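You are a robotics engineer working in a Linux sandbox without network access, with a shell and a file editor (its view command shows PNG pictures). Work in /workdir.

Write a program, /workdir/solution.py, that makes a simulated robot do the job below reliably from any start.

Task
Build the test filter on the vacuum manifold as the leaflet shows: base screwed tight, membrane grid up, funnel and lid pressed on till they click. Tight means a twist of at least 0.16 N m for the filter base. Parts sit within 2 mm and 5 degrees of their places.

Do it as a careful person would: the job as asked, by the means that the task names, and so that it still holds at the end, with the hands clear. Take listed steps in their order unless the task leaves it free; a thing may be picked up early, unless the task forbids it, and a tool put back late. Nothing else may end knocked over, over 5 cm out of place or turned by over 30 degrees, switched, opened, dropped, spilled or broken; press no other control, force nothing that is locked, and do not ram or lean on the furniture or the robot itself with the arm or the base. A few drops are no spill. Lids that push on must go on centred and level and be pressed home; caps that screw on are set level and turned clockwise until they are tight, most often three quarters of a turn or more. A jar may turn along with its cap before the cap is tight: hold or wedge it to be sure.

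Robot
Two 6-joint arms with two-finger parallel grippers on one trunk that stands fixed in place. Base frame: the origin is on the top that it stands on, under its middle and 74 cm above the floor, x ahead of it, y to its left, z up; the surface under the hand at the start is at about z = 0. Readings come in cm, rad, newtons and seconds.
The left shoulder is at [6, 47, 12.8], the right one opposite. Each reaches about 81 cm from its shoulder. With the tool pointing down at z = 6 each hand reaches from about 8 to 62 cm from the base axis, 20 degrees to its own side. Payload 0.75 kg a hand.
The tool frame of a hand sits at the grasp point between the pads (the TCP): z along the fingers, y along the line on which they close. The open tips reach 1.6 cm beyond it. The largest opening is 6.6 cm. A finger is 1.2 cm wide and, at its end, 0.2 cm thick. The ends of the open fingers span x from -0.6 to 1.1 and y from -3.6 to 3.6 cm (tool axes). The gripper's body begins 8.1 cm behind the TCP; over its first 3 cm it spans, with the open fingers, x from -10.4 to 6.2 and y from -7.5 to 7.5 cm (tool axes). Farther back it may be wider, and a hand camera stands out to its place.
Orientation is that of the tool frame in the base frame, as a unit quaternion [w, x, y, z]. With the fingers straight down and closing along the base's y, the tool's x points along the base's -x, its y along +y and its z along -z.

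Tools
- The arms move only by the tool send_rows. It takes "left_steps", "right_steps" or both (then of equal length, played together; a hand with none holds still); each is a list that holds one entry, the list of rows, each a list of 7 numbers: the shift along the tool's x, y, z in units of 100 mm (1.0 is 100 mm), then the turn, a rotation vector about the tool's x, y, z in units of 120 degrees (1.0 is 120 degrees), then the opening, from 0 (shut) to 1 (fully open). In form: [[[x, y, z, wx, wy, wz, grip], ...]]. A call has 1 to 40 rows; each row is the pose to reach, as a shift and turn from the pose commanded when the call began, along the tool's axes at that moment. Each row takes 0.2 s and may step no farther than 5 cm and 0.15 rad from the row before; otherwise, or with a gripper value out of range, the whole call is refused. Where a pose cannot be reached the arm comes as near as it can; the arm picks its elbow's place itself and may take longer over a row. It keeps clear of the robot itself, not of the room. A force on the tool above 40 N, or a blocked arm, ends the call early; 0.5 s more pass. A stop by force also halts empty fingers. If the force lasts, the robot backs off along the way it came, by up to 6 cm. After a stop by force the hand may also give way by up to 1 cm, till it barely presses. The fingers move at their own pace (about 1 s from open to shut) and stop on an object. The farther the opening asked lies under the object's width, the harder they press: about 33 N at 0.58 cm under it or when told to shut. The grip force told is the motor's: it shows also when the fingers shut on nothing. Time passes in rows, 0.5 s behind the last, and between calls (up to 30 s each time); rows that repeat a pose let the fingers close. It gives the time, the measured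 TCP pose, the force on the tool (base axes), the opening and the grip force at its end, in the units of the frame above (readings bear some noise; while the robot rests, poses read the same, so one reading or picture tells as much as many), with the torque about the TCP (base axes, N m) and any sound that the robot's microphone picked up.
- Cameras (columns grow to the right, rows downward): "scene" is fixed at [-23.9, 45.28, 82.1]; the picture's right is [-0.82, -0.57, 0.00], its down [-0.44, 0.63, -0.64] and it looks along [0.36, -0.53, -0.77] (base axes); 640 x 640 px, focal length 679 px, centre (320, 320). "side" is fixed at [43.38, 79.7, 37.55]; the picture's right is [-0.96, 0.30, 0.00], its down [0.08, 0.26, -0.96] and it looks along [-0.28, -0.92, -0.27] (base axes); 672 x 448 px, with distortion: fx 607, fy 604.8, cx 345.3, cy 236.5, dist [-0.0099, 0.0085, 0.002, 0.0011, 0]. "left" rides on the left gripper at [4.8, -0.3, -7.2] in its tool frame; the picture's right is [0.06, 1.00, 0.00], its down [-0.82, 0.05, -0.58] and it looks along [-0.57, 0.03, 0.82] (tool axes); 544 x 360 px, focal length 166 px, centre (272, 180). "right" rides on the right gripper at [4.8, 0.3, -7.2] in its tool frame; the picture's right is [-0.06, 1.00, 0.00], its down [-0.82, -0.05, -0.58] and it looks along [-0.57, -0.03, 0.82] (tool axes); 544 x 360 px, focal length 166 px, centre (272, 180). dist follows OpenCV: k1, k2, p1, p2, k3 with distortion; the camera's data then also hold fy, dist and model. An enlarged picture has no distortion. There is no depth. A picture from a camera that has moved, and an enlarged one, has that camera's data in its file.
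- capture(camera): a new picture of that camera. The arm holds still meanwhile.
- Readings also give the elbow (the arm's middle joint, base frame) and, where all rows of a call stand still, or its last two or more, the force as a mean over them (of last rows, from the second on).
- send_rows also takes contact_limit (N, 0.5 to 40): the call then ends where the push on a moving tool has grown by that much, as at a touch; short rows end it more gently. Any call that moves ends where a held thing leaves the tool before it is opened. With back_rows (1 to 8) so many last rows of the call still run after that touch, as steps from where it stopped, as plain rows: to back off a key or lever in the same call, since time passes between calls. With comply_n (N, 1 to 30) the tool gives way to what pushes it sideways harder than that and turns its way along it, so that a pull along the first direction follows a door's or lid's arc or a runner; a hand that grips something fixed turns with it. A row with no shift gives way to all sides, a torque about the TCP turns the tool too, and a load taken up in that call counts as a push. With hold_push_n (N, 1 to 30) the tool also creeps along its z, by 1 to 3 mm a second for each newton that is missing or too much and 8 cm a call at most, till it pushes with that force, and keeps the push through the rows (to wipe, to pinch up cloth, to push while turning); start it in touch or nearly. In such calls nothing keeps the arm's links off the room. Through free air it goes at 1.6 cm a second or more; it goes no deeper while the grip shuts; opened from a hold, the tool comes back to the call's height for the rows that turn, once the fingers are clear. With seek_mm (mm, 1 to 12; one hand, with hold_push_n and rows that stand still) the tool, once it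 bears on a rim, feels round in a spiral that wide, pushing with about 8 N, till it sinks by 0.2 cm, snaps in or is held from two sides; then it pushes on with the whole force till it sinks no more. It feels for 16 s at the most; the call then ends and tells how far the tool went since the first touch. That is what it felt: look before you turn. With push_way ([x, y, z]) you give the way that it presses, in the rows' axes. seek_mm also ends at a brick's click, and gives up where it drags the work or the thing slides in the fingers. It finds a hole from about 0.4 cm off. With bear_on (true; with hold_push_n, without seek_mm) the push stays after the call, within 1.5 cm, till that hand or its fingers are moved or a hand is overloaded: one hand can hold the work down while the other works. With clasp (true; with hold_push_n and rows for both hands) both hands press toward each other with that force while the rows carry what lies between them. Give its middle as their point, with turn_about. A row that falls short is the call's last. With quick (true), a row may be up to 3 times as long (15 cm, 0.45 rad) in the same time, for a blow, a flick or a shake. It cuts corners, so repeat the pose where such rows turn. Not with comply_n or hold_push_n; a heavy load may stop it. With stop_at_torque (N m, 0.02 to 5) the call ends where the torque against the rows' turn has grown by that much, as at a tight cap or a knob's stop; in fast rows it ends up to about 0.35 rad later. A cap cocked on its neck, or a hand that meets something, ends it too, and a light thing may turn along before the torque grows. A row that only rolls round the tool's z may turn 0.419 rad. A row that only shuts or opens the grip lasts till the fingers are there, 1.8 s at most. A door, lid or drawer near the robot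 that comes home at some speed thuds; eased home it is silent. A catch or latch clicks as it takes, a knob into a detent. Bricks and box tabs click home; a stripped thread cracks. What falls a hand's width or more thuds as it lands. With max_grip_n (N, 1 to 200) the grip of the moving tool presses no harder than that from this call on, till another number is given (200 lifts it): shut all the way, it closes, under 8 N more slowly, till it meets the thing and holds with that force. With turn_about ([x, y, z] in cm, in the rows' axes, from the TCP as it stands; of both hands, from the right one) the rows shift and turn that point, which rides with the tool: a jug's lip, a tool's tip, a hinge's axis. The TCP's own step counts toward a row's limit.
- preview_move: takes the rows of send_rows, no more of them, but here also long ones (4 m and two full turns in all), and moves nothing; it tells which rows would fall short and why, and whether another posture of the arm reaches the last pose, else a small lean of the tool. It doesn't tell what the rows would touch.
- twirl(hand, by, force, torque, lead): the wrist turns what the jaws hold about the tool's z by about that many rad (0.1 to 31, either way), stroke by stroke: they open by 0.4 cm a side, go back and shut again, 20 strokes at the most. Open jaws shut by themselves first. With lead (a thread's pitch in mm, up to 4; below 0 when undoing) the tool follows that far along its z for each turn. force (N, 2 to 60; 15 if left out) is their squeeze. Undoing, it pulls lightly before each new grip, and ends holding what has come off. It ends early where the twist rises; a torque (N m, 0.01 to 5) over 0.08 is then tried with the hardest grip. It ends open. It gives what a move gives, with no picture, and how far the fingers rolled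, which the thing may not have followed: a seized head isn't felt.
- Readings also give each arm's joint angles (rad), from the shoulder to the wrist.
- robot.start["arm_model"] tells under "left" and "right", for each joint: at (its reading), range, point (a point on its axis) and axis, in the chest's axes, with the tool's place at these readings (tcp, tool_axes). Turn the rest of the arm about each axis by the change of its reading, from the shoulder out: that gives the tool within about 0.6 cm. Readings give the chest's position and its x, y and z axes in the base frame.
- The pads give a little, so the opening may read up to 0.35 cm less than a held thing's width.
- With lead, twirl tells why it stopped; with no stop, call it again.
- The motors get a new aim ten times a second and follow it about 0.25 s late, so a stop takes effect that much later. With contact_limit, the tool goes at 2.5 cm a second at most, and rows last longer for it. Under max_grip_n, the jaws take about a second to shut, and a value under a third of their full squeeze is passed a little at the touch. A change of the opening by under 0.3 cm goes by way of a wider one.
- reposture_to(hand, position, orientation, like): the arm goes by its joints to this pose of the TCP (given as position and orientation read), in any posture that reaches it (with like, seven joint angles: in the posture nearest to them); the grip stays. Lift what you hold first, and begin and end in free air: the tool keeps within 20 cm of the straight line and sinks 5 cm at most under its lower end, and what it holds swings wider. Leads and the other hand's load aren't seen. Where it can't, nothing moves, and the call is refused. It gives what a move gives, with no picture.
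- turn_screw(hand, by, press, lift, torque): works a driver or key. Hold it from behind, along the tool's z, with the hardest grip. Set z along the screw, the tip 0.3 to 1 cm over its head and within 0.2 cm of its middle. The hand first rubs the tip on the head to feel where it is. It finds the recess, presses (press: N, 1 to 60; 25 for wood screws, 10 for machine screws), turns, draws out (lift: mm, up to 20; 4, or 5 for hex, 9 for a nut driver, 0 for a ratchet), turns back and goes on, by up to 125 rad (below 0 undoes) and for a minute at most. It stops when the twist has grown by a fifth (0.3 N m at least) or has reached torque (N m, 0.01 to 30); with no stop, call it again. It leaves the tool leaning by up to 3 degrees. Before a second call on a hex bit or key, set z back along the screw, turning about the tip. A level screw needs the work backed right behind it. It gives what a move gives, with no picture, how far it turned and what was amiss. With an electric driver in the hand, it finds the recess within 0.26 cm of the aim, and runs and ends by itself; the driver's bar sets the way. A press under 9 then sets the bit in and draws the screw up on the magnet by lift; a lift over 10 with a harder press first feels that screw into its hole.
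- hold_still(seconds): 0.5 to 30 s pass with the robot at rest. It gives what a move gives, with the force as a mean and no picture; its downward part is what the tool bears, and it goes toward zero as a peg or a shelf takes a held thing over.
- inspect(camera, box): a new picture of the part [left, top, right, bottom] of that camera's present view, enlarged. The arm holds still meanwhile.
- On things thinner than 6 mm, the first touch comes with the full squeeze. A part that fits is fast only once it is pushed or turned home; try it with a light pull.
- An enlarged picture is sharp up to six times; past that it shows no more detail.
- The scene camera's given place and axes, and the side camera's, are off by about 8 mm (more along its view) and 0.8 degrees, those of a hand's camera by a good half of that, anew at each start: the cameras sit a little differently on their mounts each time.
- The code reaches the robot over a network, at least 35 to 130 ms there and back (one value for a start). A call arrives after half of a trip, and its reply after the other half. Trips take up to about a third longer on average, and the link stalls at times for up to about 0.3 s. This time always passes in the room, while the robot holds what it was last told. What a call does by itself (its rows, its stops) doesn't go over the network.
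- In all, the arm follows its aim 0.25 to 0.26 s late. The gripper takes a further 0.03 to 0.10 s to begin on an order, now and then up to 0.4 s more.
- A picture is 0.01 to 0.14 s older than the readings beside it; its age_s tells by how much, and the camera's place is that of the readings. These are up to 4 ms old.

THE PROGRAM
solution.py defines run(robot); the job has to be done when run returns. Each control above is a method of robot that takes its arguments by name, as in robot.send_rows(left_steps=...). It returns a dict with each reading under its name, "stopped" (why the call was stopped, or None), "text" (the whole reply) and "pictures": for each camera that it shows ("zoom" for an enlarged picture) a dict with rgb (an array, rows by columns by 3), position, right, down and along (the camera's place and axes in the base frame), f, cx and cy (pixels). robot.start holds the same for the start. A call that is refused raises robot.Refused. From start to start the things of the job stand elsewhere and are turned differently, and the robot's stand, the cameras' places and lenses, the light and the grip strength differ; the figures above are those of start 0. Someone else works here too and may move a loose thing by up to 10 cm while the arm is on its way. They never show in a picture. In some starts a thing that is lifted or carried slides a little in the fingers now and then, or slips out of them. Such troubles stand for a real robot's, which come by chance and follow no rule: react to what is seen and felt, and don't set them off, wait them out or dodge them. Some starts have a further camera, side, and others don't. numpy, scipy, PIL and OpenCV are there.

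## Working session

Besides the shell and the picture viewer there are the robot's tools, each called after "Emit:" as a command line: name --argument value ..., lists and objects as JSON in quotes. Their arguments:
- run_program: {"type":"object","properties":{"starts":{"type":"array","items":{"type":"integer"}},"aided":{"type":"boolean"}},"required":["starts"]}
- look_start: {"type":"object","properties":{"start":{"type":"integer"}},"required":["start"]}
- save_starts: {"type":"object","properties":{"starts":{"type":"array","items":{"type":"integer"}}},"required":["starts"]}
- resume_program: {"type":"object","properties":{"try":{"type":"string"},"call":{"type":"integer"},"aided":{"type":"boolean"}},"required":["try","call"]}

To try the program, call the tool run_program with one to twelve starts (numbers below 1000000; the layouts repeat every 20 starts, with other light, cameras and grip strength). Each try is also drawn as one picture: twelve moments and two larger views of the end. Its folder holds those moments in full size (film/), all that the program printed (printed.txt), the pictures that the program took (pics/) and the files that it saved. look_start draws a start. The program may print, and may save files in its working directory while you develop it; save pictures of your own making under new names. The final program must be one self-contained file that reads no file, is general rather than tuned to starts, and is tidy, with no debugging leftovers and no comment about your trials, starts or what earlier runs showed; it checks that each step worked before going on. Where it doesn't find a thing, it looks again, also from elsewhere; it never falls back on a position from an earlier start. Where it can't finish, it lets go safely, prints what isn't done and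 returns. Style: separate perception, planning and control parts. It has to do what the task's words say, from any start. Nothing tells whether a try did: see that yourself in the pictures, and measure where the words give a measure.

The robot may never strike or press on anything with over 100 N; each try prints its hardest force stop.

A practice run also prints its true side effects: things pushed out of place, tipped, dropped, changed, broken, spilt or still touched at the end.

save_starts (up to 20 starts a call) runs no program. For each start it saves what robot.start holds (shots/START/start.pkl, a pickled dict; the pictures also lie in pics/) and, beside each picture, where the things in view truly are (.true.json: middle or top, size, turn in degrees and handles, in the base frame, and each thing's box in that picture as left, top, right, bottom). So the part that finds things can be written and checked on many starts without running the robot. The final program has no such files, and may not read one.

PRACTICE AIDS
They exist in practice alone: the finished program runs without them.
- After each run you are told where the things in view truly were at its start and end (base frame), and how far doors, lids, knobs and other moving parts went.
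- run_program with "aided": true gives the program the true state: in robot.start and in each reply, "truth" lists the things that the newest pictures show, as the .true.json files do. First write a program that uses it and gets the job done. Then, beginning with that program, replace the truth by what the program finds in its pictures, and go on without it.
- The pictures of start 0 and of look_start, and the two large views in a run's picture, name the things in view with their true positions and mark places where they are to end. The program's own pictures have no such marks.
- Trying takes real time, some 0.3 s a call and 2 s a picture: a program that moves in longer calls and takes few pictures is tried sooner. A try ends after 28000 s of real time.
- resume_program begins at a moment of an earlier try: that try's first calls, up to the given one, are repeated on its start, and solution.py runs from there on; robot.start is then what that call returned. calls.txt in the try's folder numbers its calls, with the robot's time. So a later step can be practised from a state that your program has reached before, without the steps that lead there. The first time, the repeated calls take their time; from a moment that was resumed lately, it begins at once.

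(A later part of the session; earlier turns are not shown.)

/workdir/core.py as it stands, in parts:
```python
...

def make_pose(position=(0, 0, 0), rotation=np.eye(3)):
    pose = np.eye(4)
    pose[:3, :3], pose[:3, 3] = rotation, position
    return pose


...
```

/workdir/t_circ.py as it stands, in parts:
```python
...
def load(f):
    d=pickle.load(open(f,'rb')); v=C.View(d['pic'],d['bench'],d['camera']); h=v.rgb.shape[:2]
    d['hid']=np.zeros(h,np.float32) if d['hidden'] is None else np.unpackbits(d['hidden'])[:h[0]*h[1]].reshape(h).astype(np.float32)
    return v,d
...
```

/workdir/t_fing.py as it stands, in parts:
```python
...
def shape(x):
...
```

Emit:
run_program --starts '[320,322,323,324,325,326,328,329,330,331]' --aided true

```text
start 320: the program ran to its end; ended at 1439 s after 1430 calls; force stops 0; side effects: none; picture: runs/054_start320/film.png
truly, at the start (base frame, cm): support disc middle [31.2, 22.0, 0.5], turned 89.0 degrees; membrane ring middle [16.1, -36.8, 0.5], turned -167.0 degrees; filter base middle [28.6, -19.3, 1.8], turned 140.0 degrees; filter funnel middle [28.5, 1.0, 3.8], turned 145.0 degrees; vented lid middle [10.1, 32.0, 1.3], turned 159.0 degrees; leaflet middle [51.2, -4.2, 13.3], turned -89.0 degrees
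truly, at the end (base frame, cm): support disc middle [18.0, -5.0, 11.2], turned -56.0 degrees; membrane ring middle [18.0, -5.0, 11.6], turned 144.0 degrees; filter base middle [18.0, -5.0, 9.3], turned 90.0 degrees; filter funnel middle [25.2, -26.7, 3.8], turned -10.0 degrees; vented lid middle [10.1, 32.0, 1.3], turned 159.0 degrees
retaken foot T[18.9, -33.7] z-1.2 tilt90 yaw53.0 rolls 0 calls 87
filter funnel: neither arm gets at it
retaken manifold T[26.3, -12.1] z-1.1 tilt90 yaw150.0 rolls 1 calls 227
filter funnel: neither arm gets at it
retaken foot T[17.2, -36.6] z-0.8 tilt90 yaw-125.0 rolls 1 calls 162

start 322: the program ran to its end; ended at 1423 s after 1490 calls; force stops 0; side effects: none; picture: runs/054_start322/film.png
truly, at the start (base frame, cm): support disc middle [20.0, 6.1, 0.5], turned 104.0 degrees; membrane ring middle [8.5, 22.5, 0.5], turned 56.0 degrees; filter base middle [17.5, 21.3, 1.8], turned 28.0 degrees; filter funnel middle [7.7, -12.4, 3.8], turned -51.0 degrees; vented lid middle [22.4, -9.0, 1.3], turned 22.0 degrees
truly, at the end (base frame, cm): support disc middle [12.0, 5.0, 11.2], turned -99.0 degrees; membrane ring middle [12.0, 5.0, 11.6], turned 140.0 degrees; filter base middle [12.0, 5.0, 9.3], turned 91.0 degrees; filter funnel middle [30.0, 8.3, 3.8], turned 151.0 degrees; vented lid middle [22.4, -9.0, 1.3], turned 22.0 degrees
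filter base: it is not seen clearly
filter funnel: neither arm gets at it
retaken foot T[16.9, 35.3] z-0.6 tilt90 yaw-110.0 rolls 1 calls 244
not laid pole
filter funnel: neither arm gets at it
retaken foot T[10.4, 34.7] z-0.8 tilt90 yaw104.0 rolls 1 calls 196

start 323: the program ran to its end; ended at 1727 s after 1707 calls; force stops 0; side effects: none; picture: runs/054_start323/film.png
truly, at the start (base frame, cm): support disc middle [30.8, 11.8, 0.5], turned 0.0 degrees; membrane ring middle [12.6, -25.7, 0.5], turned 63.0 degrees; filter base middle [29.6, -10.3, 1.8], turned -116.0 degrees; filter funnel middle [9.5, 32.3, 3.8], turned 40.0 degrees; vented lid middle [0.6, 20.4, 1.3], turned -17.0 degrees; leaflet middle [48.9, -1.4, 13.3], turned -89.0 degrees
truly, at the end (base frame, cm): support disc middle [18.0, 5.0, 11.2], turned 54.0 degrees; membrane ring middle [18.0, 5.0, 11.6], turned 113.0 degrees; filter base middle [18.0, 5.0, 9.3], turned -60.0 degrees; filter funnel middle [25.5, 26.7, 3.8], turned 111.0 degrees; vented lid middle [0.6, 20.4, 1.3], turned -17.0 degrees
filter funnel: neither arm gets at it
filter funnel: neither arm gets at it
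retaken foot T[19.0, 41.1] z-0.5 tilt90 yaw-18.0 rolls 2 calls 265
filter funnel: neither arm gets at it
retaken pole T[3.5, 7.6] z-0.3 tilt90 yaw-106.0 rolls 1 calls 197
filter funnel: neither arm gets at it
filter funnel: neither arm gets at it
retaken foot T[17.2, 37.4] z-0.3 tilt90 yaw132.0 rolls 2 calls 251

start 324: the program ran to its end; ended at 1540 s after 1662 calls; force stops 0; side effects: none; picture: runs/054_start324/film.png
truly, at the start (base frame, cm): support disc middle [24.1, 39.6, 0.5], turned -73.0 degrees; membrane ring middle [5.7, -9.3, 0.5], turned 128.0 degrees; filter base middle [20.1, -17.1, 1.8], turned -146.0 degrees; filter funnel middle [9.1, 12.6, 3.8], turned 50.0 degrees; vented lid middle [16.2, 28.8, 1.3], turned 50.0 degrees; leaflet middle [41.8, -1.8, 13.3], turned -88.0 degrees
truly, at the end (base frame, cm): support disc middle [18.0, 5.0, 11.2], turned -54.0 degrees; membrane ring middle [18.0, 5.0, 11.6], turned -126.0 degrees; filter base middle [18.0, 5.0, 9.3], turned 1.0 degrees; filter funnel middle [30.7, 29.7, 3.8], turned -72.0 degrees; vented lid middle [16.2, 28.8, 1.3], turned 50.0 degrees
filter funnel: neither arm gets at it
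retaken foot T[17.9, 39.0] z-1.2 tilt90 yaw-25.0 rolls 1 calls 195
filter funnel: neither arm gets at it
retaken pole T[2.6, 7.7] z-0.6 tilt90 yaw61.0 rolls 1 calls 302
filter funnel: neither arm gets at it
retaken foot T[19.3, 42.8] z-0.3 tilt90 yaw163.0 rolls 1 calls 197

start 325: the program ran to its end; ended at 1089 s after 1308 calls; force stops 0; side effects: none; picture: runs/054_start325/film.png
truly, at the start (base frame, cm): support disc middle [1.5, 8.7, 0.5], turned -96.0 degrees; membrane ring middle [25.8, -7.9, 0.5], turned -130.0 degrees; filter base middle [15.4, -15.4, 1.8], turned 73.0 degrees; filter funnel middle [3.7, -11.6, 3.8], turned -136.0 degrees; vented lid middle [24.7, 19.9, 1.3], turned 10.0 degrees; leaflet middle [47.2, -3.9, 13.3], turned -96.0 degrees
truly, at the end (base frame, cm): support disc middle [1.7, 2.5, 0.5], turned -96.0 degrees; membrane ring middle [25.8, -7.9, 0.5], turned -130.0 degrees; filter base middle [18.0, 5.0, 9.3], turned 135.0 degrees; filter funnel middle [3.7, -11.6, 3.8], turned -136.0 degrees; vented lid middle [24.7, 19.9, 1.3], turned 10.0 degrees; leaflet middle [47.2, -3.9, 13.3], turned -96.0 degrees
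support disc: it is not seen clearly
support disc: it is not where it was seen
support disc: it was not found on the bench
support disc: it was not found on the bench
support disc: it was not found on the bench
support disc: it was not found on the bench
support disc: it was not found on the bench
support disc: it was not found on the bench
support disc: it was not found on the bench
CRASH Trouble('the support disc could not be fitted')

start 326: the program ran to its end; ended at 1553 s after 1744 calls; force stops 0; side effects: none; picture: runs/054_start326/film.png
truly, at the start (base frame, cm): support disc middle [7.4, 10.0, 0.5], turned -177.0 degrees; membrane ring middle [11.3, -23.1, 0.5], turned -93.0 degrees; filter base middle [10.8, -7.4, 1.8], turned 85.0 degrees; filter funnel middle [15.4, 16.0, 3.8], turned -48.0 degrees; vented lid middle [35.7, 10.1, 1.3], turned 85.0 degrees; leaflet middle [43.6, -18.9, 13.3], turned -91.0 degrees
truly, at the end (base frame, cm): support disc middle [18.0, -5.0, 11.2], turned 107.0 degrees; membrane ring middle [18.0, -5.0, 11.6], turned 174.0 degrees; filter base middle [18.0, -5.0, 9.3], turned 98.0 degrees; filter funnel middle [7.4, -25.3, 3.8], turned -174.0 degrees; vented lid middle [35.7, 10.1, 1.3], turned 85.0 degrees; leaflet middle [43.6, -18.9, 13.3], turned -91.0 degrees
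filter funnel: neither arm gets at it
retaken foot T[17.7, -38.7] z-1.2 tilt90 yaw-133.0 rolls 1 calls 231
retaken manifold T[25.2, -15.4] z-0.6 tilt90 yaw126.0 rolls 0 calls 189
filter funnel: neither arm gets at it
filter funnel: something is in the way
retaken foot T[15.0, -34.6] z-1.2 tilt90 yaw-112.0 rolls 1 calls 293

start 328: the program ran to its end; ended at 1590 s after 1705 calls; force stops 0; side effects: none; picture: runs/054_start328/film.png
truly, at the start (base frame, cm): support disc middle [7.1, -10.0, 0.5], turned 51.0 degrees; membrane ring middle [18.5, -21.1, 0.5], turned 75.0 degrees; filter base middle [29.5, -31.5, 1.8], turned -149.0 degrees; filter funnel middle [22.0, 22.3, 3.8], turned 17.0 degrees; vented lid middle [9.5, 14.9, 1.3], turned -28.0 degrees; leaflet middle [39.1, 2.0, 13.3], turned -88.0 degrees
truly, at the end (base frame, cm): membrane ring middle [18.0, -5.0, 11.6], turned 11.0 degrees; filter base middle [18.0, -5.0, 9.3], turned -169.0 degrees; filter funnel middle [7.4, -25.1, 3.8], turned -167.0 degrees; vented lid middle [9.5, 14.9, 1.3], turned -28.0 degrees
support disc: it is not seen clearly
support disc: neither arm gets at it
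support disc: it was not found on the bench
filter funnel: neither arm gets at it
retaken foot T[8.8, -33.4] z-0.2 tilt90 yaw-109.0 rolls 1 calls 230
(toppled) neither arm gets at it
filter funnel: neither arm gets at it
retaken pole T[3.2, -7.3] z-0.6 tilt90 yaw-74.0 rolls 1 calls 151
filter funnel: neither arm gets at it
retaken foot T[15.7, -36.8] z-0.6 tilt90 yaw49.0 rolls 1 calls 159

start 329: the program ran to its end; ended at 1571 s after 1763 calls; force stops 0; side effects: none; picture: runs/054_start329/film.png
truly, at the start (base frame, cm): support disc middle [9.4, -5.5, 0.5], turned -36.0 degrees; membrane ring middle [10.2, -17.2, 0.5], turned 62.0 degrees; filter base middle [2.4, -29.6, 1.8], turned -68.0 degrees; filter funnel middle [16.0, 29.9, 3.8], turned 58.0 degrees; vented lid middle [9.9, 5.3, 1.3], turned -101.0 degrees; leaflet middle [42.8, -15.9, 13.3], turned -90.0 degrees
truly, at the end (base frame, cm): support disc middle [18.0, -5.0, 11.2], turned -80.0 degrees; membrane ring middle [18.1, -5.0, 11.6], turned 28.0 degrees; filter base middle [18.0, -5.0, 9.3], turned -169.0 degrees; filter funnel middle [9.1, -26.0, 3.8], turned 137.0 degrees; vented lid middle [9.9, 5.3, 1.3], turned -101.0 degrees; leaflet middle [42.8, -15.9, 13.3], turned -90.0 degrees
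support disc: stopped in row 22 (right hand): the held thing left the tool; the commanded pose is now the measured one
filter funnel: neither arm gets at it
retaken foot T[9.0, -34.3] z-1.1 tilt90 yaw-103.0 rolls 1 calls 164
filter funnel: neither arm gets at it
retaken pole T[5.8, -7.5] z-1.2 tilt90 yaw-83.0 rolls 1 calls 172
filter funnel: neither arm gets at it
retaken foot T[12.3, -34.7] z-1.2 tilt90 yaw88.0 rolls 1 calls 250

start 330: the program ran to its end; ended at 1918 s after 2048 calls; force stops 0; side effects: none; picture: runs/054_start330/film.png
truly, at the start (base frame, cm): support disc middle [33.7, 19.5, 0.5], turned -33.0 degrees; membrane ring middle [9.7, -0.1, 0.5], turned 153.0 degrees; filter base middle [3.1, -20.1, 1.8], turned 33.0 degrees; filter funnel middle [20.8, 19.4, 3.8], turned -125.0 degrees; vented lid middle [10.7, 18.4, 1.3], turned 45.0 degrees; leaflet middle [38.5, -11.5, 13.3], turned -104.0 degrees
truly, at the end (base frame, cm): support disc middle [18.0, -5.0, 11.2], turned -125.0 degrees; membrane ring middle [18.0, -5.0, 11.6], turned 143.0 degrees; filter base middle [18.0, -5.0, 9.3], turned -55.0 degrees; filter funnel middle [7.4, -25.1, 3.8], turned -109.0 degrees; vented lid middle [10.7, 18.4, 1.3], turned 45.0 degrees; leaflet middle [38.5, -11.5, 13.3], turned -104.0 degrees
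support disc: it is not seen clearly
filter funnel: neither arm gets at it
retaken foot T[11.2, -34.8] z-1.2 tilt90 yaw76.0 rolls 1 calls 340
retaken manifold T[7.9, -11.5] z-0.6 tilt90 yaw37.0 rolls 0 calls 95
filter funnel: neither arm gets at it
filter funnel: neither arm gets at it
filter funnel: neither arm gets at it
retaken foot T[11.2, -34.8] z-0.6 tilt90 yaw-105.0 rolls 3 calls 389

start 331: the program ran to its end; ended at 1386 s after 1539 calls; force stops 0; side effects: none; picture: runs/054_start331/film.png
truly, at the start (base frame, cm): support disc middle [2.9, 24.9, 0.5], turned -144.0 degrees; membrane ring middle [15.5, -18.4, 0.5], turned -47.0 degrees; filter base middle [33.1, -4.1, 1.8], turned 162.0 degrees; filter funnel middle [3.4, 12.0, 3.8], turned 160.0 degrees; vented lid middle [17.8, 36.9, 1.3], turned 104.0 degrees; leaflet middle [50.1, 8.3, 13.3], turned -88.0 degrees
truly, at the end (base frame, cm): support disc middle [18.0, 5.0, 11.2], turned -43.0 degrees; membrane ring middle [18.0, 5.0, 11.6], turned 24.0 degrees; filter base middle [18.0, 5.0, 9.3], turned -123.0 degrees; filter funnel middle [26.5, 25.2, 3.8], turned -28.0 degrees; vented lid middle [17.8, 36.9, 1.3], turned 104.0 degrees
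membrane ring: it is not seen clearly
retaken foot T[11.8, 32.5] z-1.2 tilt90 yaw-82.0 rolls 0 calls 219
filter funnel: neither arm gets at it
retaken manifold T[16.4, 18.4] z-0.6 tilt90 yaw98.0 rolls 1 calls 151
retaken foot T[9.1, 28.5] z-0.9 tilt90 yaw115.0 rolls 0 calls 113
```

```bash
cd /workdir && cp final_v3.py solution.py
```

```text
(no output)
```

```bash
cd /workdir; cmp solution.py final_v3.py; sed -n '/===== support disc/,/===== membrane ring/p' runs/054_start328/log.txt | grep -av "^\[[0-9]*\]  *\. [lr] " | grep -aE "disc|!!!|PLACED|over|=====|hold|grasp|release" | grep -av "seen" | cut -c1-150 | head -70; echo; sed -n '/===== support disc/,$p' runs/054_start325/log.txt | grep -av "^\[[0-9]*\]  *\. [lr] " | grep -aE "_disc|!!!|PLACED|over|=====" | cut -c1-150 | head -16
```

```text
[217] ===== support disc T[7.1, -10.0] z0.0 tilt0 yaw51.0
[219]    f068_disc_identify sup 1.00 n 74 pos [  7.24 -10.39   0.11] d [-0.16  0.06  0.11] tilt [ 0.5 -1. ] T[7.1, -10.0] z0.0 tilt0 yaw51.0
[226] over right [  7.24 -10.39   0.11] yaw 73 lean 0 2 calls
[228]    f073_disc_identify sup 1.00 n 74 pos [  7.83 -10.07  -0.33] d [ 0.08  0.03 -0.33] tilt [-2.3 -1. ] T[7.1, -10.0] z0.0 tilt0 yaw51.0
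[231] grasp
[233]    f076_disc_track sup 0.00 n 0 pos [  7.83 -10.07  -0.33] d [0. 0. 0.] tilt [-2.3 -1. ] T[9.5, -1.1] z0.0 tilt0 yaw42.0
[233] recover
[245]    f077_disc_identify sup 0.99 n 73 pos [10.34 -1.13 -0.49] d [ 0.14  0.22 -0.49] tilt [-0.9 -2.1] T[9.5, -1.1] z0.0 tilt0 yaw42.0
[247] ===== support disc T[9.5, -1.1] z0.0 tilt0 yaw42.0
[249]    f080_disc_identify sup 0.18 n 13 pos [ 14.58 -11.33   1.6 ] d [-0.87  0.17  1.6 ] tilt [ 0.1 -0.1] T[9.5, -1.1] z0.0 tilt0 yaw42.0
[250]    f081_disc_identify sup 0.18 n 13 pos [ 21.57 -11.89   0.5 ] d [ 0.17 -0.04  0.5 ] tilt [0.1 0. ] T[9.5, -1.1] z0.0 tilt0 yaw42.0
[251]    f082_disc_identify sup 0.20 n 15 pos [21.35 20.31  1.  ] d [-0.4  -1.44  1.  ] tilt [ 0.1 -0.2] T[9.5, -1.1] z0.0 tilt0 yaw42.0
[252]    f083_disc_identify sup 0.20 n 15 pos [30.4  20.76  0.99] d [-1.15 -1.34  0.99] tilt [0. 0.] T[9.5, -1.1] z0.0 tilt0 yaw42.0
[253]    f084_disc_identify sup 0.93 n 69 pos [ 18.37 -21.72   1.09] d [-0.58 -0.42  1.09] tilt [ 0.2 -0.9] T[9.5, -1.1] z0.0 tilt0 yaw42.0
[255]    f086_disc_identify sup 0.07 n 5 pos [37.47 25.67 -0.01] d [-0.03 -0.28 -0.01] tilt [-0. -0.] T[9.5, -1.1] z0.0 tilt0 yaw42.0
[259] over right [10.34 -1.13 -0.49] None 0 calls
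[263] over left [10.34 -1.13 -0.49] None 3 calls
[264] over right [10.34 -1.13 -0.49] None 0 calls
[265] over left [10.34 -1.13 -0.49] None 0 calls
[265] !!! install neither arm gets at it
[265] recover
[265] ===== support disc T[9.5, -1.1] z0.0 tilt0 yaw42.0
[267]    f090_disc_identify sup 0.14 n 10 pos [ 15.33 -11.77  -0.01] d [-0.12 -0.27 -0.01] tilt [-0.  -0.1] T[9.5, -1.1] z0.0 tilt0 yaw42.0
[268]    f091_disc_identify sup 0.15 n 11 pos [15.23  1.24 -0.01] d [-0.22 -0.21 -0.01] tilt [-0. -0.] T[9.5, -1.1] z0.0 tilt0 yaw42.0
[269]    f092_disc_identify sup 0.19 n 14 pos [ 21.28 -11.72  -0.01] d [-0.12  0.13 -0.01] tilt [-0.3  0.1] T[9.5, -1.1] z0.0 tilt0 yaw42.0
[270]    f093_disc_identify sup 0.18 n 13 pos [21.32 21.06  0.01] d [-0.08 -0.69  0.01] tilt [-0.2 -0.1] T[9.5, -1.1] z0.0 tilt0 yaw42.0
[271]    f094_disc_identify sup 0.16 n 12 pos [31.88 22.06  0.01] d [ 0.33 -0.04  0.01] tilt [ 0.1 -0. ] T[9.5, -1.1] z0.0 tilt0 yaw42.0
[272]    f095_disc_identify sup 0.15 n 11 pos [ 32.41 -17.64   0.01] d [-0.54 -0.54  0.01] tilt [0. 0.] T[9.5, -1.1] z0.0 tilt0 yaw42.0
[277]    f099_disc_identify sup 0.15 n 11 pos [ 15.33 -11.76  -0.01] d [-0.12 -0.26 -0.01] tilt [-0.1 -0.1] T[9.5, -1.1] z0.0 tilt0 yaw42.0
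[278]    f100_disc_identify sup 0.15 n 11 pos [15.23  1.24 -0.01] d [-0.22 -0.21 -0.01] tilt [ 0. -0.] T[9.5, -1.1] z0.0 tilt0 yaw42.0
[279]    f101_disc_identify sup 0.16 n 12 pos [ 21.29 -11.72  -0.02] d [-0.11 -0.22 -0.02] tilt [-0.3  0.1] T[9.5, -1.1] z0.0 tilt0 yaw42.0
[280]    f102_disc_identify sup 0.16 n 12 pos [31.88 22.06  0.01] d [ 0.33 -0.04  0.01] tilt [ 0.1 -0. ] T[9.5, -1.1] z0.0 tilt0 yaw42.0
[281]    f103_disc_identify sup 0.15 n 11 pos [20.91 21.46  0.01] d [-0.49 -0.29  0.01] tilt [0.3 0.2] T[9.5, -1.1] z0.0 tilt0 yaw42.0
[282]    f104_disc_identify sup 0.15 n 11 pos [ 32.41 -17.64   0.01] d [-0.54 -0.54  0.01] tilt [0. 0.] T[9.5, -1.1] z0.0 tilt0 yaw42.0
[289]    f108_disc_identify sup 0.20 n 15 pos [21.52  4.23  0.01] d [0.12 0.68 0.01] tilt [0. 0.] T[9.5, -1.1] z0.0 tilt0 yaw42.0
[290]    f109_disc_identify sup 0.22 n 16 pos [16.31  4.65  0.01] d [0.16 0.75 0.01] tilt [0.1 0. ] T[9.5, -1.1] z0.0 tilt0 yaw42.0
[291]    f110_disc_identify sup 0.11 n 8 pos [-5.28 34.88 -0.01] d [ 0.62 -0.17 -0.01] tilt [ 0.1 -0.3] T[9.5, -1.1] z0.0 tilt0 yaw42.0
[292]    f111_disc_identify sup 0.15 n 8 pos [-6.01 18.82 -0.99] d [-0.11 -0.13 -0.99] tilt [ 0. -0.] T[9.5, -1.1] z0.0 tilt0 yaw42.0
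[293]    f112_disc_identify sup 0.09 n 7 pos [-4.77 27.34  0.51] d [1.13 0.69 0.51] tilt [-0.  -0.1] T[9.5, -1.1] z0.0 tilt0 yaw42.0
[294]    f113_disc_identify sup 0.12 n 9 pos [-5.23 29.92  0.  ] d [0.67 0.12 0.  ] tilt [-0. -0.] T[9.5, -1.1] z0.0 tilt0 yaw42.0
[301]    f115_disc_identify sup 0.28 n 21 pos [ 15.83 -11.7   -1.64] d [-0.32  0.85 -1.64] tilt [-0.7 -0.1] T[9.5, -1.1] z0.0 tilt0 yaw42.0
[302]    f116_disc_identify sup 0.19 n 14 pos [ 21.76 -12.86  -0.01] d [ 0.01 -0.31 -0.01] tilt [0. 0.] T[9.5, -1.1] z0.0 tilt0 yaw42.0
[303]    f117_disc_identify sup 0.34 n 25 pos [22.14 -1.18 -0.03] d [ 0.04  0.17 -0.03] tilt [-0.4 -0.2] T[9.5, -1.1] z0.0 tilt0 yaw42.0
[304]    f118_disc_identify sup 0.12 n 9 pos [ -8.08 -25.65  -1.59] d [-0.78 -0.15 -1.59] tilt [ 0.  -0.2] T[9.5, -1.1] z0.0 tilt0 yaw42.0
[305]    f119_disc_identify sup 0.09 n 7 pos [ -7.   -33.85   0.01] d [0.65 0.4  0.01] tilt [ 0. -0.] T[9.5, -1.1] z0.0 tilt0 yaw42.0
[306]    f120_disc_identify sup 0.14 n 7 pos [ -7.24 -38.67   0.  ] d [ 0.76 -0.57  0.  ] tilt [-0.  -0.1] T[9.5, -1.1] z0.0 tilt0 yaw42.0
[313]    f122_disc_identify sup 0.19 n 14 pos [32.69 22.23 -0.5 ] d [ 0.09  0.13 -0.5 ] tilt [-0. -0.] T[9.5, -1.1] z0.0 tilt0 yaw42.0
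[314]    f123_disc_identify sup 0.08 n 6 pos [37.01 23.32 -0.  ] d [-0.14 -0.18 -0.  ] tilt [-0. -0.] T[9.5, -1.1] z0.0 tilt0 yaw42.0
[315]    f124_disc_identify sup 0.14 n 10 pos [32.52 15.71 -0.03] d [-0.08  0.26 -0.03] tilt [-0.1  0.2] T[9.5, -1.1] z0.0 tilt0 yaw42.0
[316]    f125_disc_identify sup 0.12 n 9 pos [-4.97 13.95  0.01] d [ 0.58 -0.1   0.01] tilt [0.1 0.2] T[9.5, -1.1] z0.0 tilt0 yaw42.0
[317]    f126_disc_identify sup 0.08 n 6 pos [32.48 12.48 -0.  ] d [-0.12  0.18 -0.  ] tilt [-0. -0.] T[9.5, -1.1] z0.0 tilt0 yaw42.0
[318]    f127_disc_identify sup 0.09 n 7 pos [-5.   29.6   0.01] d [ 0.9  -0.55  0.01] tilt [ 0. -0.] T[9.5, -1.1] z0.0 tilt0 yaw42.0
[326]    f130_disc_identify sup 1.00 n 74 pos [ 19.28 -21.95   0.1 ] d [-0.02  0.05  0.1 ] tilt [-0.8 -0.9] T[9.5, -1.1] z0.0 tilt0 yaw42.0
[328]    f132_disc_identify sup 0.19 n 13 pos [ 22.01 -12.42   0.48] d [-0.09  0.13  0.48] tilt [-0.1 -0. ] T[9.5, -1.1] z0.0 tilt0 yaw42.0
[329]    f133_disc_identify sup 0.20 n 13 pos [ 16.3  -12.55   0.05] d [ 0.15 -0.    0.05] tilt [0.  0.3] T[9.5, -1.1] z0.0 tilt0 yaw42.0
[330]    f134_disc_identify sup 0.15 n 11 pos [ 32.82 -18.58  -0.  ] d [-0.13 -0.08 -0.  ] tilt [ 0. -0.] T[9.5, -1.1] z0.0 tilt0 yaw42.0
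[331]    f135_disc_identify sup 0.12 n 9 pos [ -6.26 -15.95   0.  ] d [0.69 0.1  0.  ] tilt [-0.  -0.1] T[9.5, -1.1] z0.0 tilt0 yaw42.0
[332]    f136_disc_identify sup 0.22 n 16 pos [ 34.14 -16.1    1.6 ] d [ 1.19 -0.4   1.6 ] tilt [-0.1  0.1] T[9.5, -1.1] z0.0 tilt0 yaw42.0
[339]    f138_disc_identify sup 0.12 n 9 pos [22.39  1.55 -0.  ] d [-0.06  0.1  -0.  ] tilt [-0.  0.] T[9.5, -1.1] z0.0 tilt0 yaw42.0
[340]    f139_disc_identify sup 0.26 n 19 pos [ 21.99 -10.83   0.03] d [-0.11 -0.03  0.03] tilt [0.2 0. ] T[9.5, -1.1] z0.0 tilt0 yaw42.0
[341]    f140_disc_identify sup 0.15 n 11 pos [ 32.68 -18.49  -0.01] d [ 0.08  0.01 -0.01] tilt [0.2 0.4] T[9.5, -1.1] z0.0 tilt0 yaw42.0
[342]    f141_disc_identify sup 0.14 n 10 pos [22.13 -7.27 -0.05] d [ 0.03 -0.32 -0.05] tilt [ 0.1 -0. ] T[9.5, -1.1] z0.0 tilt0 yaw42.0
[343]    f142_disc_identify sup 0.24 n 18 pos [16.58  1.82  0.02] d [0.08 0.02 0.02] tilt [-0.5  0.1] T[9.5, -1.1] z0.0 tilt0 yaw42.0
[344]    f143_disc_identify sup 0.11 n 8 pos [16.53 -0.47 -0.  ] d [ 0.03  0.18 -0.  ] tilt [-0. -0.] T[9.5, -1.1] z0.0 tilt0 yaw42.0
[352]    f146_disc_identify sup 1.00 n 74 pos [ 19.01 -21.56   0.23] d [0.06 0.09 0.23] tilt [-0.9 -1.5] T[9.5, -1.1] z0.0 tilt0 yaw42.0
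[354]    f148_disc_identify sup 0.15 n 11 pos [ 21.63 -11.98  -0.01] d [-0.12  0.22 -0.01] tilt [-0.  -0.1] T[9.5, -1.1] z0.0 tilt0 yaw42.0
[355]    f149_disc_identify sup 0.24 n 18 pos [22.01  0.4   0.  ] d [-0.09  0.    0.  ] tilt [-0.2 -0.1] T[9.5, -1.1] z0.0 tilt0 yaw42.0
[356]    f150_disc_identify sup 0.18 n 13 pos [ 15.79 -11.9   -0.5 ] d [-0.01  0.3  -0.5 ] tilt [-0. -0.] T[9.5, -1.1] z0.0 tilt0 yaw42.0
[357]    f151_disc_identify sup 0.20 n 15 pos [32.05 20.05 -0.  ] d [ 0.15  0.05 -0.  ] tilt [-0.1  0. ] T[9.5, -1.1] z0.0 tilt0 yaw42.0
[358]    f152_disc_identify sup 0.16 n 12 pos [21.74 -4.76 -0.5 ] d [-0.01  1.14 -0.5 ] tilt [ 0. -0.] T[9.5, -1.1] z0.0 tilt0 yaw42.0

[359] ===== support disc T[1.5, 8.7] z0.0 tilt0 yaw-96.0
[361]    f079_disc_identify sup 0.18 n 13 pos [14.32 -1.74  0.  ] d [-0.43 -0.39  0.  ] tilt [-0.4 -0. ] T[1.5, 8.7] z0.0 tilt0 yaw-96.0
[362]    f080_disc_identify sup 0.22 n 16 pos [20.91 -1.34 -0.52] d [ 0.56 -0.34 -0.52] tilt [-0.3  0.1] T[1.5, 8.7] z0.0 tilt0 yaw-96.0
[363]    f081_disc_identify sup 0.23 n 17 pos [15.47 12.25  0.99] d [0.72 1.   0.99] tilt [0.1 0.1] T[1.5, 8.7] z0.0 tilt0 yaw-96.0
[364]    f082_disc_identify sup 0.16 n 12 pos [14.24  6.56  0.  ] d [-0.51  0.56  0.  ] tilt [0. 0.] T[1.5, 8.7] z0.0 tilt0 yaw-96.0
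[365]    f083_disc_identify sup 0.70 n 52 pos [ 1.78  9.91 -1.55] d [ 1.03  1.46 -1.55] tilt [ 0.5 -2.8] T[1.5, 8.7] z0.0 tilt0 yaw-96.0
[372] over left [ 1.78  9.91 -1.55] yaw -66 lean 10 2 calls
[374]    f088_disc_identify sup 0.96 n 71 pos [1.05 8.78 0.34] d [-0.05  0.33  0.34] tilt [0.4 2.4] T[1.5, 8.7] z0.0 tilt0 yaw-96.0
[378]    f090_disc_track sup 0.05 n 3 pos [0.76 7.83 0.84] d [-0.29 -0.95  0.51] tilt [0.4 2.4] T[1.7, 2.5] z0.0 tilt0 yaw-96.0
[378] !!! grasp it is not seen clearly
[378] recover
[390]    f091_disc_identify sup 0.15 n 11 pos [13.87 12.19  0.06] d [-0.53 -0.11  0.06] tilt [0.1 0.1] T[1.7, 2.5] z0.0 tilt0 yaw-96.0
[391]    f092_disc_identify sup 0.20 n 9 pos [14.99  8.32 -1.  ] d [ 0.24 -1.18 -1.  ] tilt [ 0. -0.] T[1.7, 2.5] z0.0 tilt0 yaw-96.0
[392]    f093_disc_identify sup 0.18 n 13 pos [18.89 12.47  0.01] d [ 0.29 -0.18  0.01] tilt [0.3 0.1] T[1.7, 2.5] z0.0 tilt0 yaw-96.0
[392] ===== support disc T[1.7, 2.5] z0.0 tilt0 yaw-96.0
[394]    f094_disc_identify sup 0.20 n 15 pos [15.77 -0.73 -1.6 ] d [ 1.02  0.62 -1.6 ] tilt [-0.6 -0.1] T[1.7, 2.5] z0.0 tilt0 yaw-96.0
```

```bash
cd /workdir && sed -n '/===== support disc/,/===== filter funnel/p' runs/054_start328/log.txt | grep -av "^\[[0-9]*\]  *\. [lr] " | grep -avE "identify|seen|settle" | sed -n '/not found/,$p' | cut -c1-150 | head -60; grep -a SITE runs/054_start328/log.txt; sed -n '/^\[259\]/,/^\[265\]/p' runs/054_start328/log.txt | cut -c1-150; ls runs/054_start328 | grep -E "f07[67]|find_on|check"
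```

```text
[385] !!! install it was not found on the bench
[385] recover
[385] ===== support disc T[9.5, -1.1] z0.0 tilt0 yaw42.0
[388]    f170_manifold_measure_seat sup 1.00 n 109 pos [19.   -5.41 -0.27] d [ 0.04 -0.03 -0.03] tilt [-1.3 -1.9] 
[389]    f171_disc_find_on_stack sup 0.66 n 49 pos [18.65 -5.15 10.04] d [-0.09 -0.02 -0.41] tilt [-1.7 -0.6] T[9.5, -1.1] z0.0 tilt0 yaw42.0
[390]    f172_disc_find_on_stack sup 0.66 n 49 pos [18.63 -5.15 10.1 ] d [-0.12 -0.02 -0.34] tilt [-2.1 -0.1] T[9.5, -1.1] z0.0 tilt0 yaw42.0
[390] PLACED none snaps 0 T[9.5, -1.1] z0.0 tilt0 yaw42.0
[399] over right [ 9.65 -1.36  0.12] yaw 205 lean 0 2 calls
[404] grasp
[406]    f181_disc_track sup 0.89 n 66 pos [ 9.75 -1.61 -0.53] d [-0.14  0.    0.07] tilt [-1.6 -1.7] T[9.5, -1.1] z0.0 tilt0 yaw42.0
[413]    f182_disc_track sup 0.88 n 65 pos [ 9.79 -1.55 -0.41] d [0.03 0.06 0.13] tilt [-1.1 -2.7] T[9.5, -1.1] z0.0 tilt0 yaw42.0
[415]    f183_disc_track sup 0.92 n 68 pos [ 9.76 -1.54 -0.44] d [-0.02  0.   -0.03] tilt [-1.1 -2.6] T[9.5, -1.1] z0.0 tilt0 yaw42.0
[425]    f184_disc_track sup 0.89 n 66 pos [ 9.73 -1.53 -0.43] d [-0.03  0.01  0.01] tilt [-1.1 -2.4] T[9.5, -1.1] z0.0 tilt0 yaw42.0
[435]    f185_disc_track sup 0.88 n 65 pos [ 9.71 -1.55 -0.44] d [-0.03 -0.01 -0.01] tilt [-1.1 -2.4] T[9.5, -1.1] z0.0 tilt0 yaw42.0
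[438]    f186_disc_track sup 0.93 n 69 pos [ 9.71 -1.52 -0.42] d [0.   0.02 0.02] tilt [-1.4 -2.4] T[9.5, -1.1] z0.0 tilt0 yaw42.0
[444]    f187_disc_track sup 0.92 n 68 pos [ 9.72 -1.54 -0.42] d [ 0.01 -0.02  0.  ] tilt [-1.2 -2.5] T[9.5, -1.1] z0.0 tilt0 yaw42.0
[450]    f188_disc_measure_hold sup 0.95 n 54 pos [ 9.72 -1.61  1.15] d [-0.01  0.01  0.06] tilt [-2.1 -2.3] T[9.5, -1.2] z1.5 tilt1 yaw42.0
[450]    hold [ 0.23 -0.01  2.  ] [0.1 0.2] 4.02
[450] set_on
[454]    f189_manifold_measure_seat sup 1.00 n 108 pos [19.01 -5.44 -0.28] d [ 0.01 -0.03 -0.  ] tilt [-1.4 -1.7] 
[455]    f190_disc_measure_hold sup 0.79 n 46 pos [18.87 -4.94 14.24] d [ 0.1  -0.   -0.31] tilt [ 0.5 -1.4] T[18.2, -4.9] z14.6 tilt2 yaw-167.0
[455]    hold [ 0.14 -0.01  2.3 ] [ 0.6 -0.3] 4.01
[456]    f191_manifold_measure_seat sup 1.00 n 109 pos [19.01 -5.44 -0.28] d [ 0.  0. -0.] tilt [-1.5 -1.5] 
[464]    f192_disc_measure_hold sup 0.98 n 56 pos [18.65 -5.02 11.99] d [-0.05  0.02  0.06] tilt [-0.8 -1.5] T[18.0, -4.9] z12.3 tilt1 yaw-167.0
[464]    hold [0.16 0.02 2.24] [ 0.7 -0.9] 4.01
[465]    f193_manifold_measure_seat sup 1.00 n 94 pos [18.96 -5.4  -0.26] d [-0.05  0.04  0.02] tilt [-1.5 -1.4] 
[471]    f194_manifold_measure_seat sup 1.00 n 91 pos [18.96 -5.37 -0.3 ] d [ 0.    0.03 -0.04] tilt [-1.5 -1.4] 
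[476]    f195_manifold_measure_seat sup 1.00 n 90 pos [18.95 -5.36 -0.29] d [-0.01  0.01  0.01] tilt [-1.4 -1.5] 
[476] release
[483]    f196_manifold_measure_seat sup 1.00 n 95 pos [18.99 -5.41 -0.27] d [ 0.04 -0.04  0.02] tilt [-1.4 -1.9] 
[484]    f197_disc_find_on_stack sup 0.97 n 72 pos [18.65 -5.07 10.49] d [-0.09  0.05  0.04] tilt [-1.3 -1.8] T[18.0, -5.0] z10.7 tilt0 yaw-168.0
[484] PLACED [0.05 0.09 0.05] [-0.3  0.4] snaps 0 T[18.0, -5.0] z10.7 tilt0 yaw-168.0
[484] ===== membrane ring T[18.5, -21.1] z0.0 tilt0 yaw75.0
[491] over right [ 18.09 -21.86   1.57] yaw 64 lean 0 2 calls
[494] grasp
[496]    f202_ring_track sup 0.98 n 154 pos [ 18.86 -21.22  -0.11] d [-0.2   0.1  -0.02] tilt [-1.4 -1.2] T[18.5, -21.1] z0.0 tilt0 yaw75.0
[500]    f203_ring_track sup 0.97 n 153 pos [ 18.86 -21.19  -0.12] d [-0.01  0.03 -0.01] tilt [-1.5 -1.3] T[18.5, -21.1] z0.0 tilt0 yaw75.0
[504]    f204_ring_track sup 0.97 n 152 pos [ 18.79 -21.14  -0.14] d [-0.06  0.05 -0.03] tilt [-1.4 -1.2] T[18.5, -21.1] z0.0 tilt0 yaw75.0
[510]    f205_ring_measure_hold sup 0.98 n 129 pos [ 18.67 -21.08   1.57] d [-0.06  0.06 -0.03] tilt [-1.6 -1. ] T[18.3, -21.1] z1.7 tilt0 yaw75.0
[510]    hold [-0.1 -0.   1.9] [0.4 0.1] 4.72
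[510] set_on
[513]    f206_manifold_measure_seat sup 1.00 n 107 pos [19.07 -5.44 -0.27] d [ 0.07 -0.04 -0.  ] tilt [-1.5 -1.8] 
[514]    f207_ring_measure_hold sup 0.98 n 136 pos [18.99 -4.92 15.66] d [ 0.01 -0.   -0.43] tilt [-0.  -0.8] T[18.3, -4.9] z15.9 tilt2 yaw12.0
[514]    hold [-0.1  -0.01  2.31] [-0.9  0.1] 4.72
[515]    f208_manifold_measure_seat sup 1.00 n 107 pos [19.07 -5.44 -0.27] d [-0. -0. -0.] tilt [-1.5 -1.4] 
[523]    f209_ring_measure_hold sup 0.99 n 137 pos [18.68 -5.02 12.65] d [0.02 0.   0.01] tilt [-1.6 -1.2] T[18.0, -4.9] z12.9 tilt1 yaw12.0
[523]    hold [-0.1  -0.01  2.31] [-1.   0.1] 4.72
[524]    f210_manifold_measure_seat sup 1.00 n 94 pos [19.   -5.4  -0.27] d [-0.06  0.04 -0.  ] tilt [-1.5 -1.4] 
[527]    f211_ring_measure_hold sup 0.99 n 137 pos [18.72 -5.07 11.66] d [0.05 0.03 0.01] tilt [-1.5 -1.5] T[18.0, -5.0] z11.9 tilt1 yaw12.0
[527]    hold [-0.1  -0.01  2.32] [-0.9  0.2] 4.72
[528]    f212_manifold_measure_seat sup 1.00 n 92 pos [18.99 -5.39 -0.26] d [-0.01  0.01  0.01] tilt [-1.4 -1.4] 
[532]    f213_ring_measure_hold sup 0.99 n 137 pos [18.7  -5.11 11.15] d [ 0.01  0.01 -0.01] tilt [-1.3 -1.7] T[18.0, -5.0] z11.4 tilt0 yaw12.0
[532]    hold [-0.11 -0.01  2.32] [-0.7  0.2] 4.72
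[533]    f214_manifold_measure_seat sup 1.00 n 91 pos [18.96 -5.38 -0.27] d [-0.04  0.01 -0.01] tilt [-1.4 -1.4] 
[533] release
[540]    f215_manifold_measure_seat sup 1.00 n 101 pos [19.02 -5.38 -0.24] d [0.06 0.   0.03] tilt [-1.3 -1.8] 
[541]    f216_ring_find_on_stack sup 0.95 n 149 pos [18.73 -5.12 10.81] d [-0.01 -0.02 -0.04] tilt [-1.3 -2.6] T[18.0, -5.0] z11.1 tilt0 yaw11.0
[541] PLACED [-0.02  0.01 -0.04] [-0.2  1.2] snaps 0 T[18.0, -5.0] z11.1 tilt0 yaw11.0
[544]    f218_funnel_any sup 0.71 n 130 mid [21.9  22.15  4.27] tilt 3 T[22.0, 22.3] z0.0 tilt0 yaw17.0
[550] over left [21.41 21.47  1.24] yaw -59 lean 0 4 calls
[37] SITE [18.47 -4.93] [19.09 -5.47] shift [ 0.47 -1.33]
[259]       . r 3 [7.66, -9.75, 9.73] [-0.1, 3.9, -3.7] [-0.06, -0.03, -0.01] 6.61
[259] over right [10.34 -1.13 -0.49] None 0 calls
[260]       . l 3 [20.74, 42.62, 30.07] [0.1, -0.3, -0.2] [0.02, 0.0, 0.03] 6.6
[262]       . r 16 [20.67, -42.88, 29.75] [-5.4, 1.1, -6.9] [0.12, -0.24, -0.01] 6.61
[263] preview hort: row 12 (row 12: the arm would meet the robot's body; short by 0.5 cm and
[263] over left [10.34 -1.13 -0.49] None 3 calls
[264]       . r 3 [20.68, -42.89, 29.79] [-3.8, 0.5, -5.7] [0.11, -0.21, 0.03] 6.61
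[264] over right [10.34 -1.13 -0.49] None 0 calls
[265]       . l 3 [20.74, 42.62, 30.07] [0.1, 0.3, -0.1] [0.0, -0.03, 0.0] 6.6
f067_base_find_on_stack.jpg
f076_disc_track.jpg
f077_disc_identify.jpg
f171_disc_find_on_stack.jpg
f172_disc_find_on_stack.jpg
f197_disc_find_on_stack.jpg
f216_ring_find_on_stack.jpg
```

```bash
cd /workdir && ls runs/054_start325/pics | grep -E "_(left|right|scene).png" | sed -n '14,30p' | tr '\n' ' '; python3 - <<'E'
import cv2,glob,json,numpy as np
fs=sorted(glob.glob('/workdir/runs/054_start325/pics/*_*.png'),key=lambda f:int(f.split('/')[-1].split('_')[0]))
out=[]
for f in fs:
    n=int(f.split('/')[-1].split('_')[0])
    if n<372 or 'zoom' in f: continue
    j=json.load(open(f[:-4]+'.json')); R=np.array([j['right'],j['down'],j['along']]); P=R@(np.array([1.7,2.5,.5])-j['position'])
    if P[2]<1: continue
    u,v=int(j['cx']+j['f']*P[0]/P[2]),int(j['cy']+j['f']*P[1]/P[2]); im=cv2.imread(f); h=int(10*j['f']/P[2])
    if not(0<u<im.shape[1] and 0<v<im.shape[0]): continue
    c=cv2.resize(cv2.getRectSubPix(im,(2*h,2*h),(u,v)),(360,360),interpolation=cv2.INTER_CUBIC); cv2.putText(c,f.split('/')[-1],(5,20),0,.6,(0,255,255),2); out.append(c)
    if len(out)==8: break
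while len(out)<8: out.append(0*out[0])
cv2.imwrite('/workdir/tmp/m325.png',np.vstack([np.hstack(out[:4]),np.hstack(out[4:])]))
E
```

```text
1017_right.png 1029_left.png 1041_right.png 1053_left.png 1067_right.png 1082_left.png 1094_right.png 1110_scene.png 1122_scene.png 1134_left.png 1146_right.png 1158_left.png 1170_right.png 1182_left.png 1196_right.png 1211_left.png 121_scene.png 
```

View /workdir/tmp/m325.png

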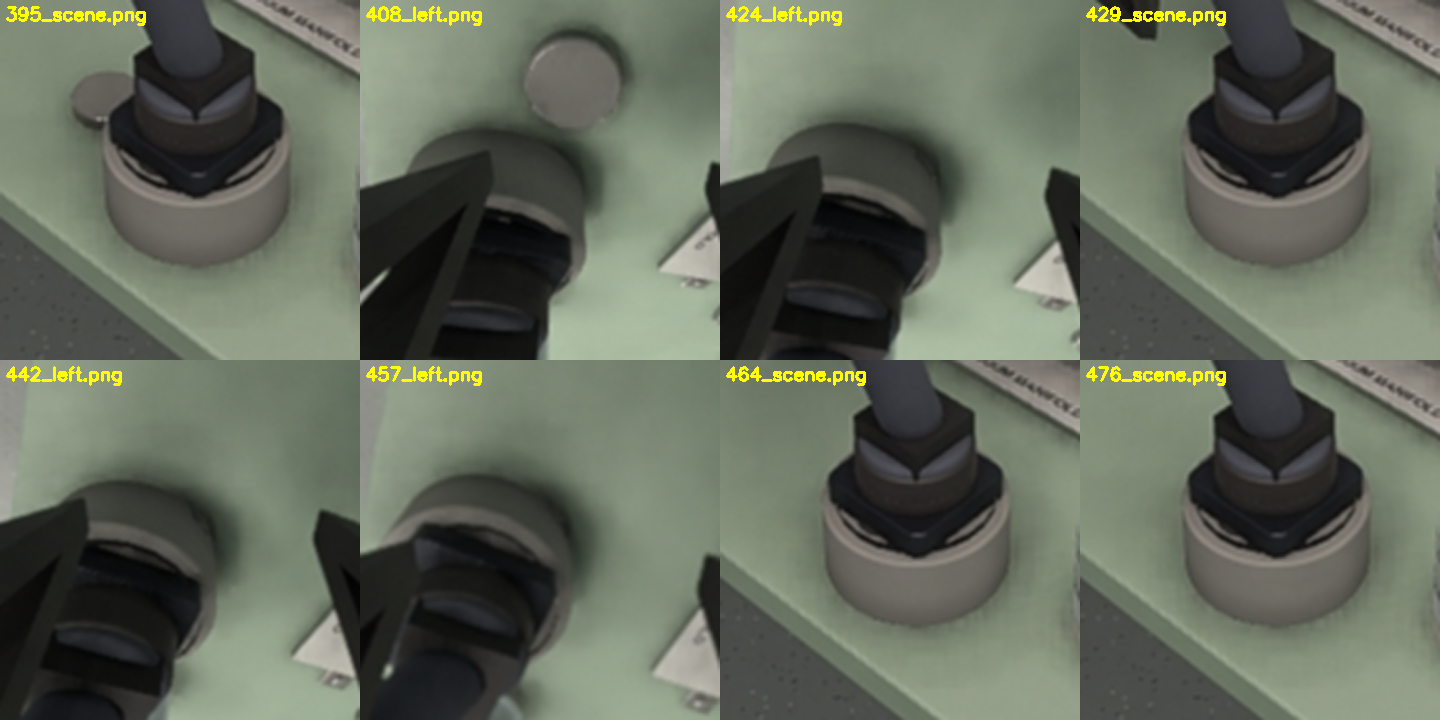

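```bash
cd /workdir && ls && wc -l src/* solution.py final_v3.py && cat mk.sh && awk 'length>120 {print FILENAME": "FNR": "length}' src/*.py
```

```text
__pycache__
build.sh
bundle.py
core.py
dev.py
ed.py
exp1.py
exp12.py
exp13.py
exp14.py
exp2.py
exp3.py
exp4.py
exp5.py
exp6.py
exp7.py
final_v3.py
hooks.py
hough.py
lg
lib.py
mk.sh
mont.py
pics
runs
shots
solution.py
src
start0
t_axis.py
t_bias.py
t_circ.py
t_coarse.py
t_col.py
t_err.py
t_eval.py
t_fall.py
t_fing.py
t_lay.py
t_nip.py
t_parts.py
t_pic.py
t_plate.py
t_plot.py
t_relay.py
t_rims.py
t_search.py
t_stack.py
t_truth.py
tmp
   100 src/a_base.py
    73 src/b_shapes.py
   183 src/c_view.py
   252 src/d_fit.py
   279 src/e_plan.py
   226 src/f_arm.py
   519 src/g_job.py
  1573 solution.py
  1573 final_v3.py
  4778 total
#!/bin/bash
cd /workdir; cat src/[a-y]_*.py > core.py; cat core.py "$@" > solution.py; python3 -m py_compile solution.py
src/e_plan.py: 194: 123
```

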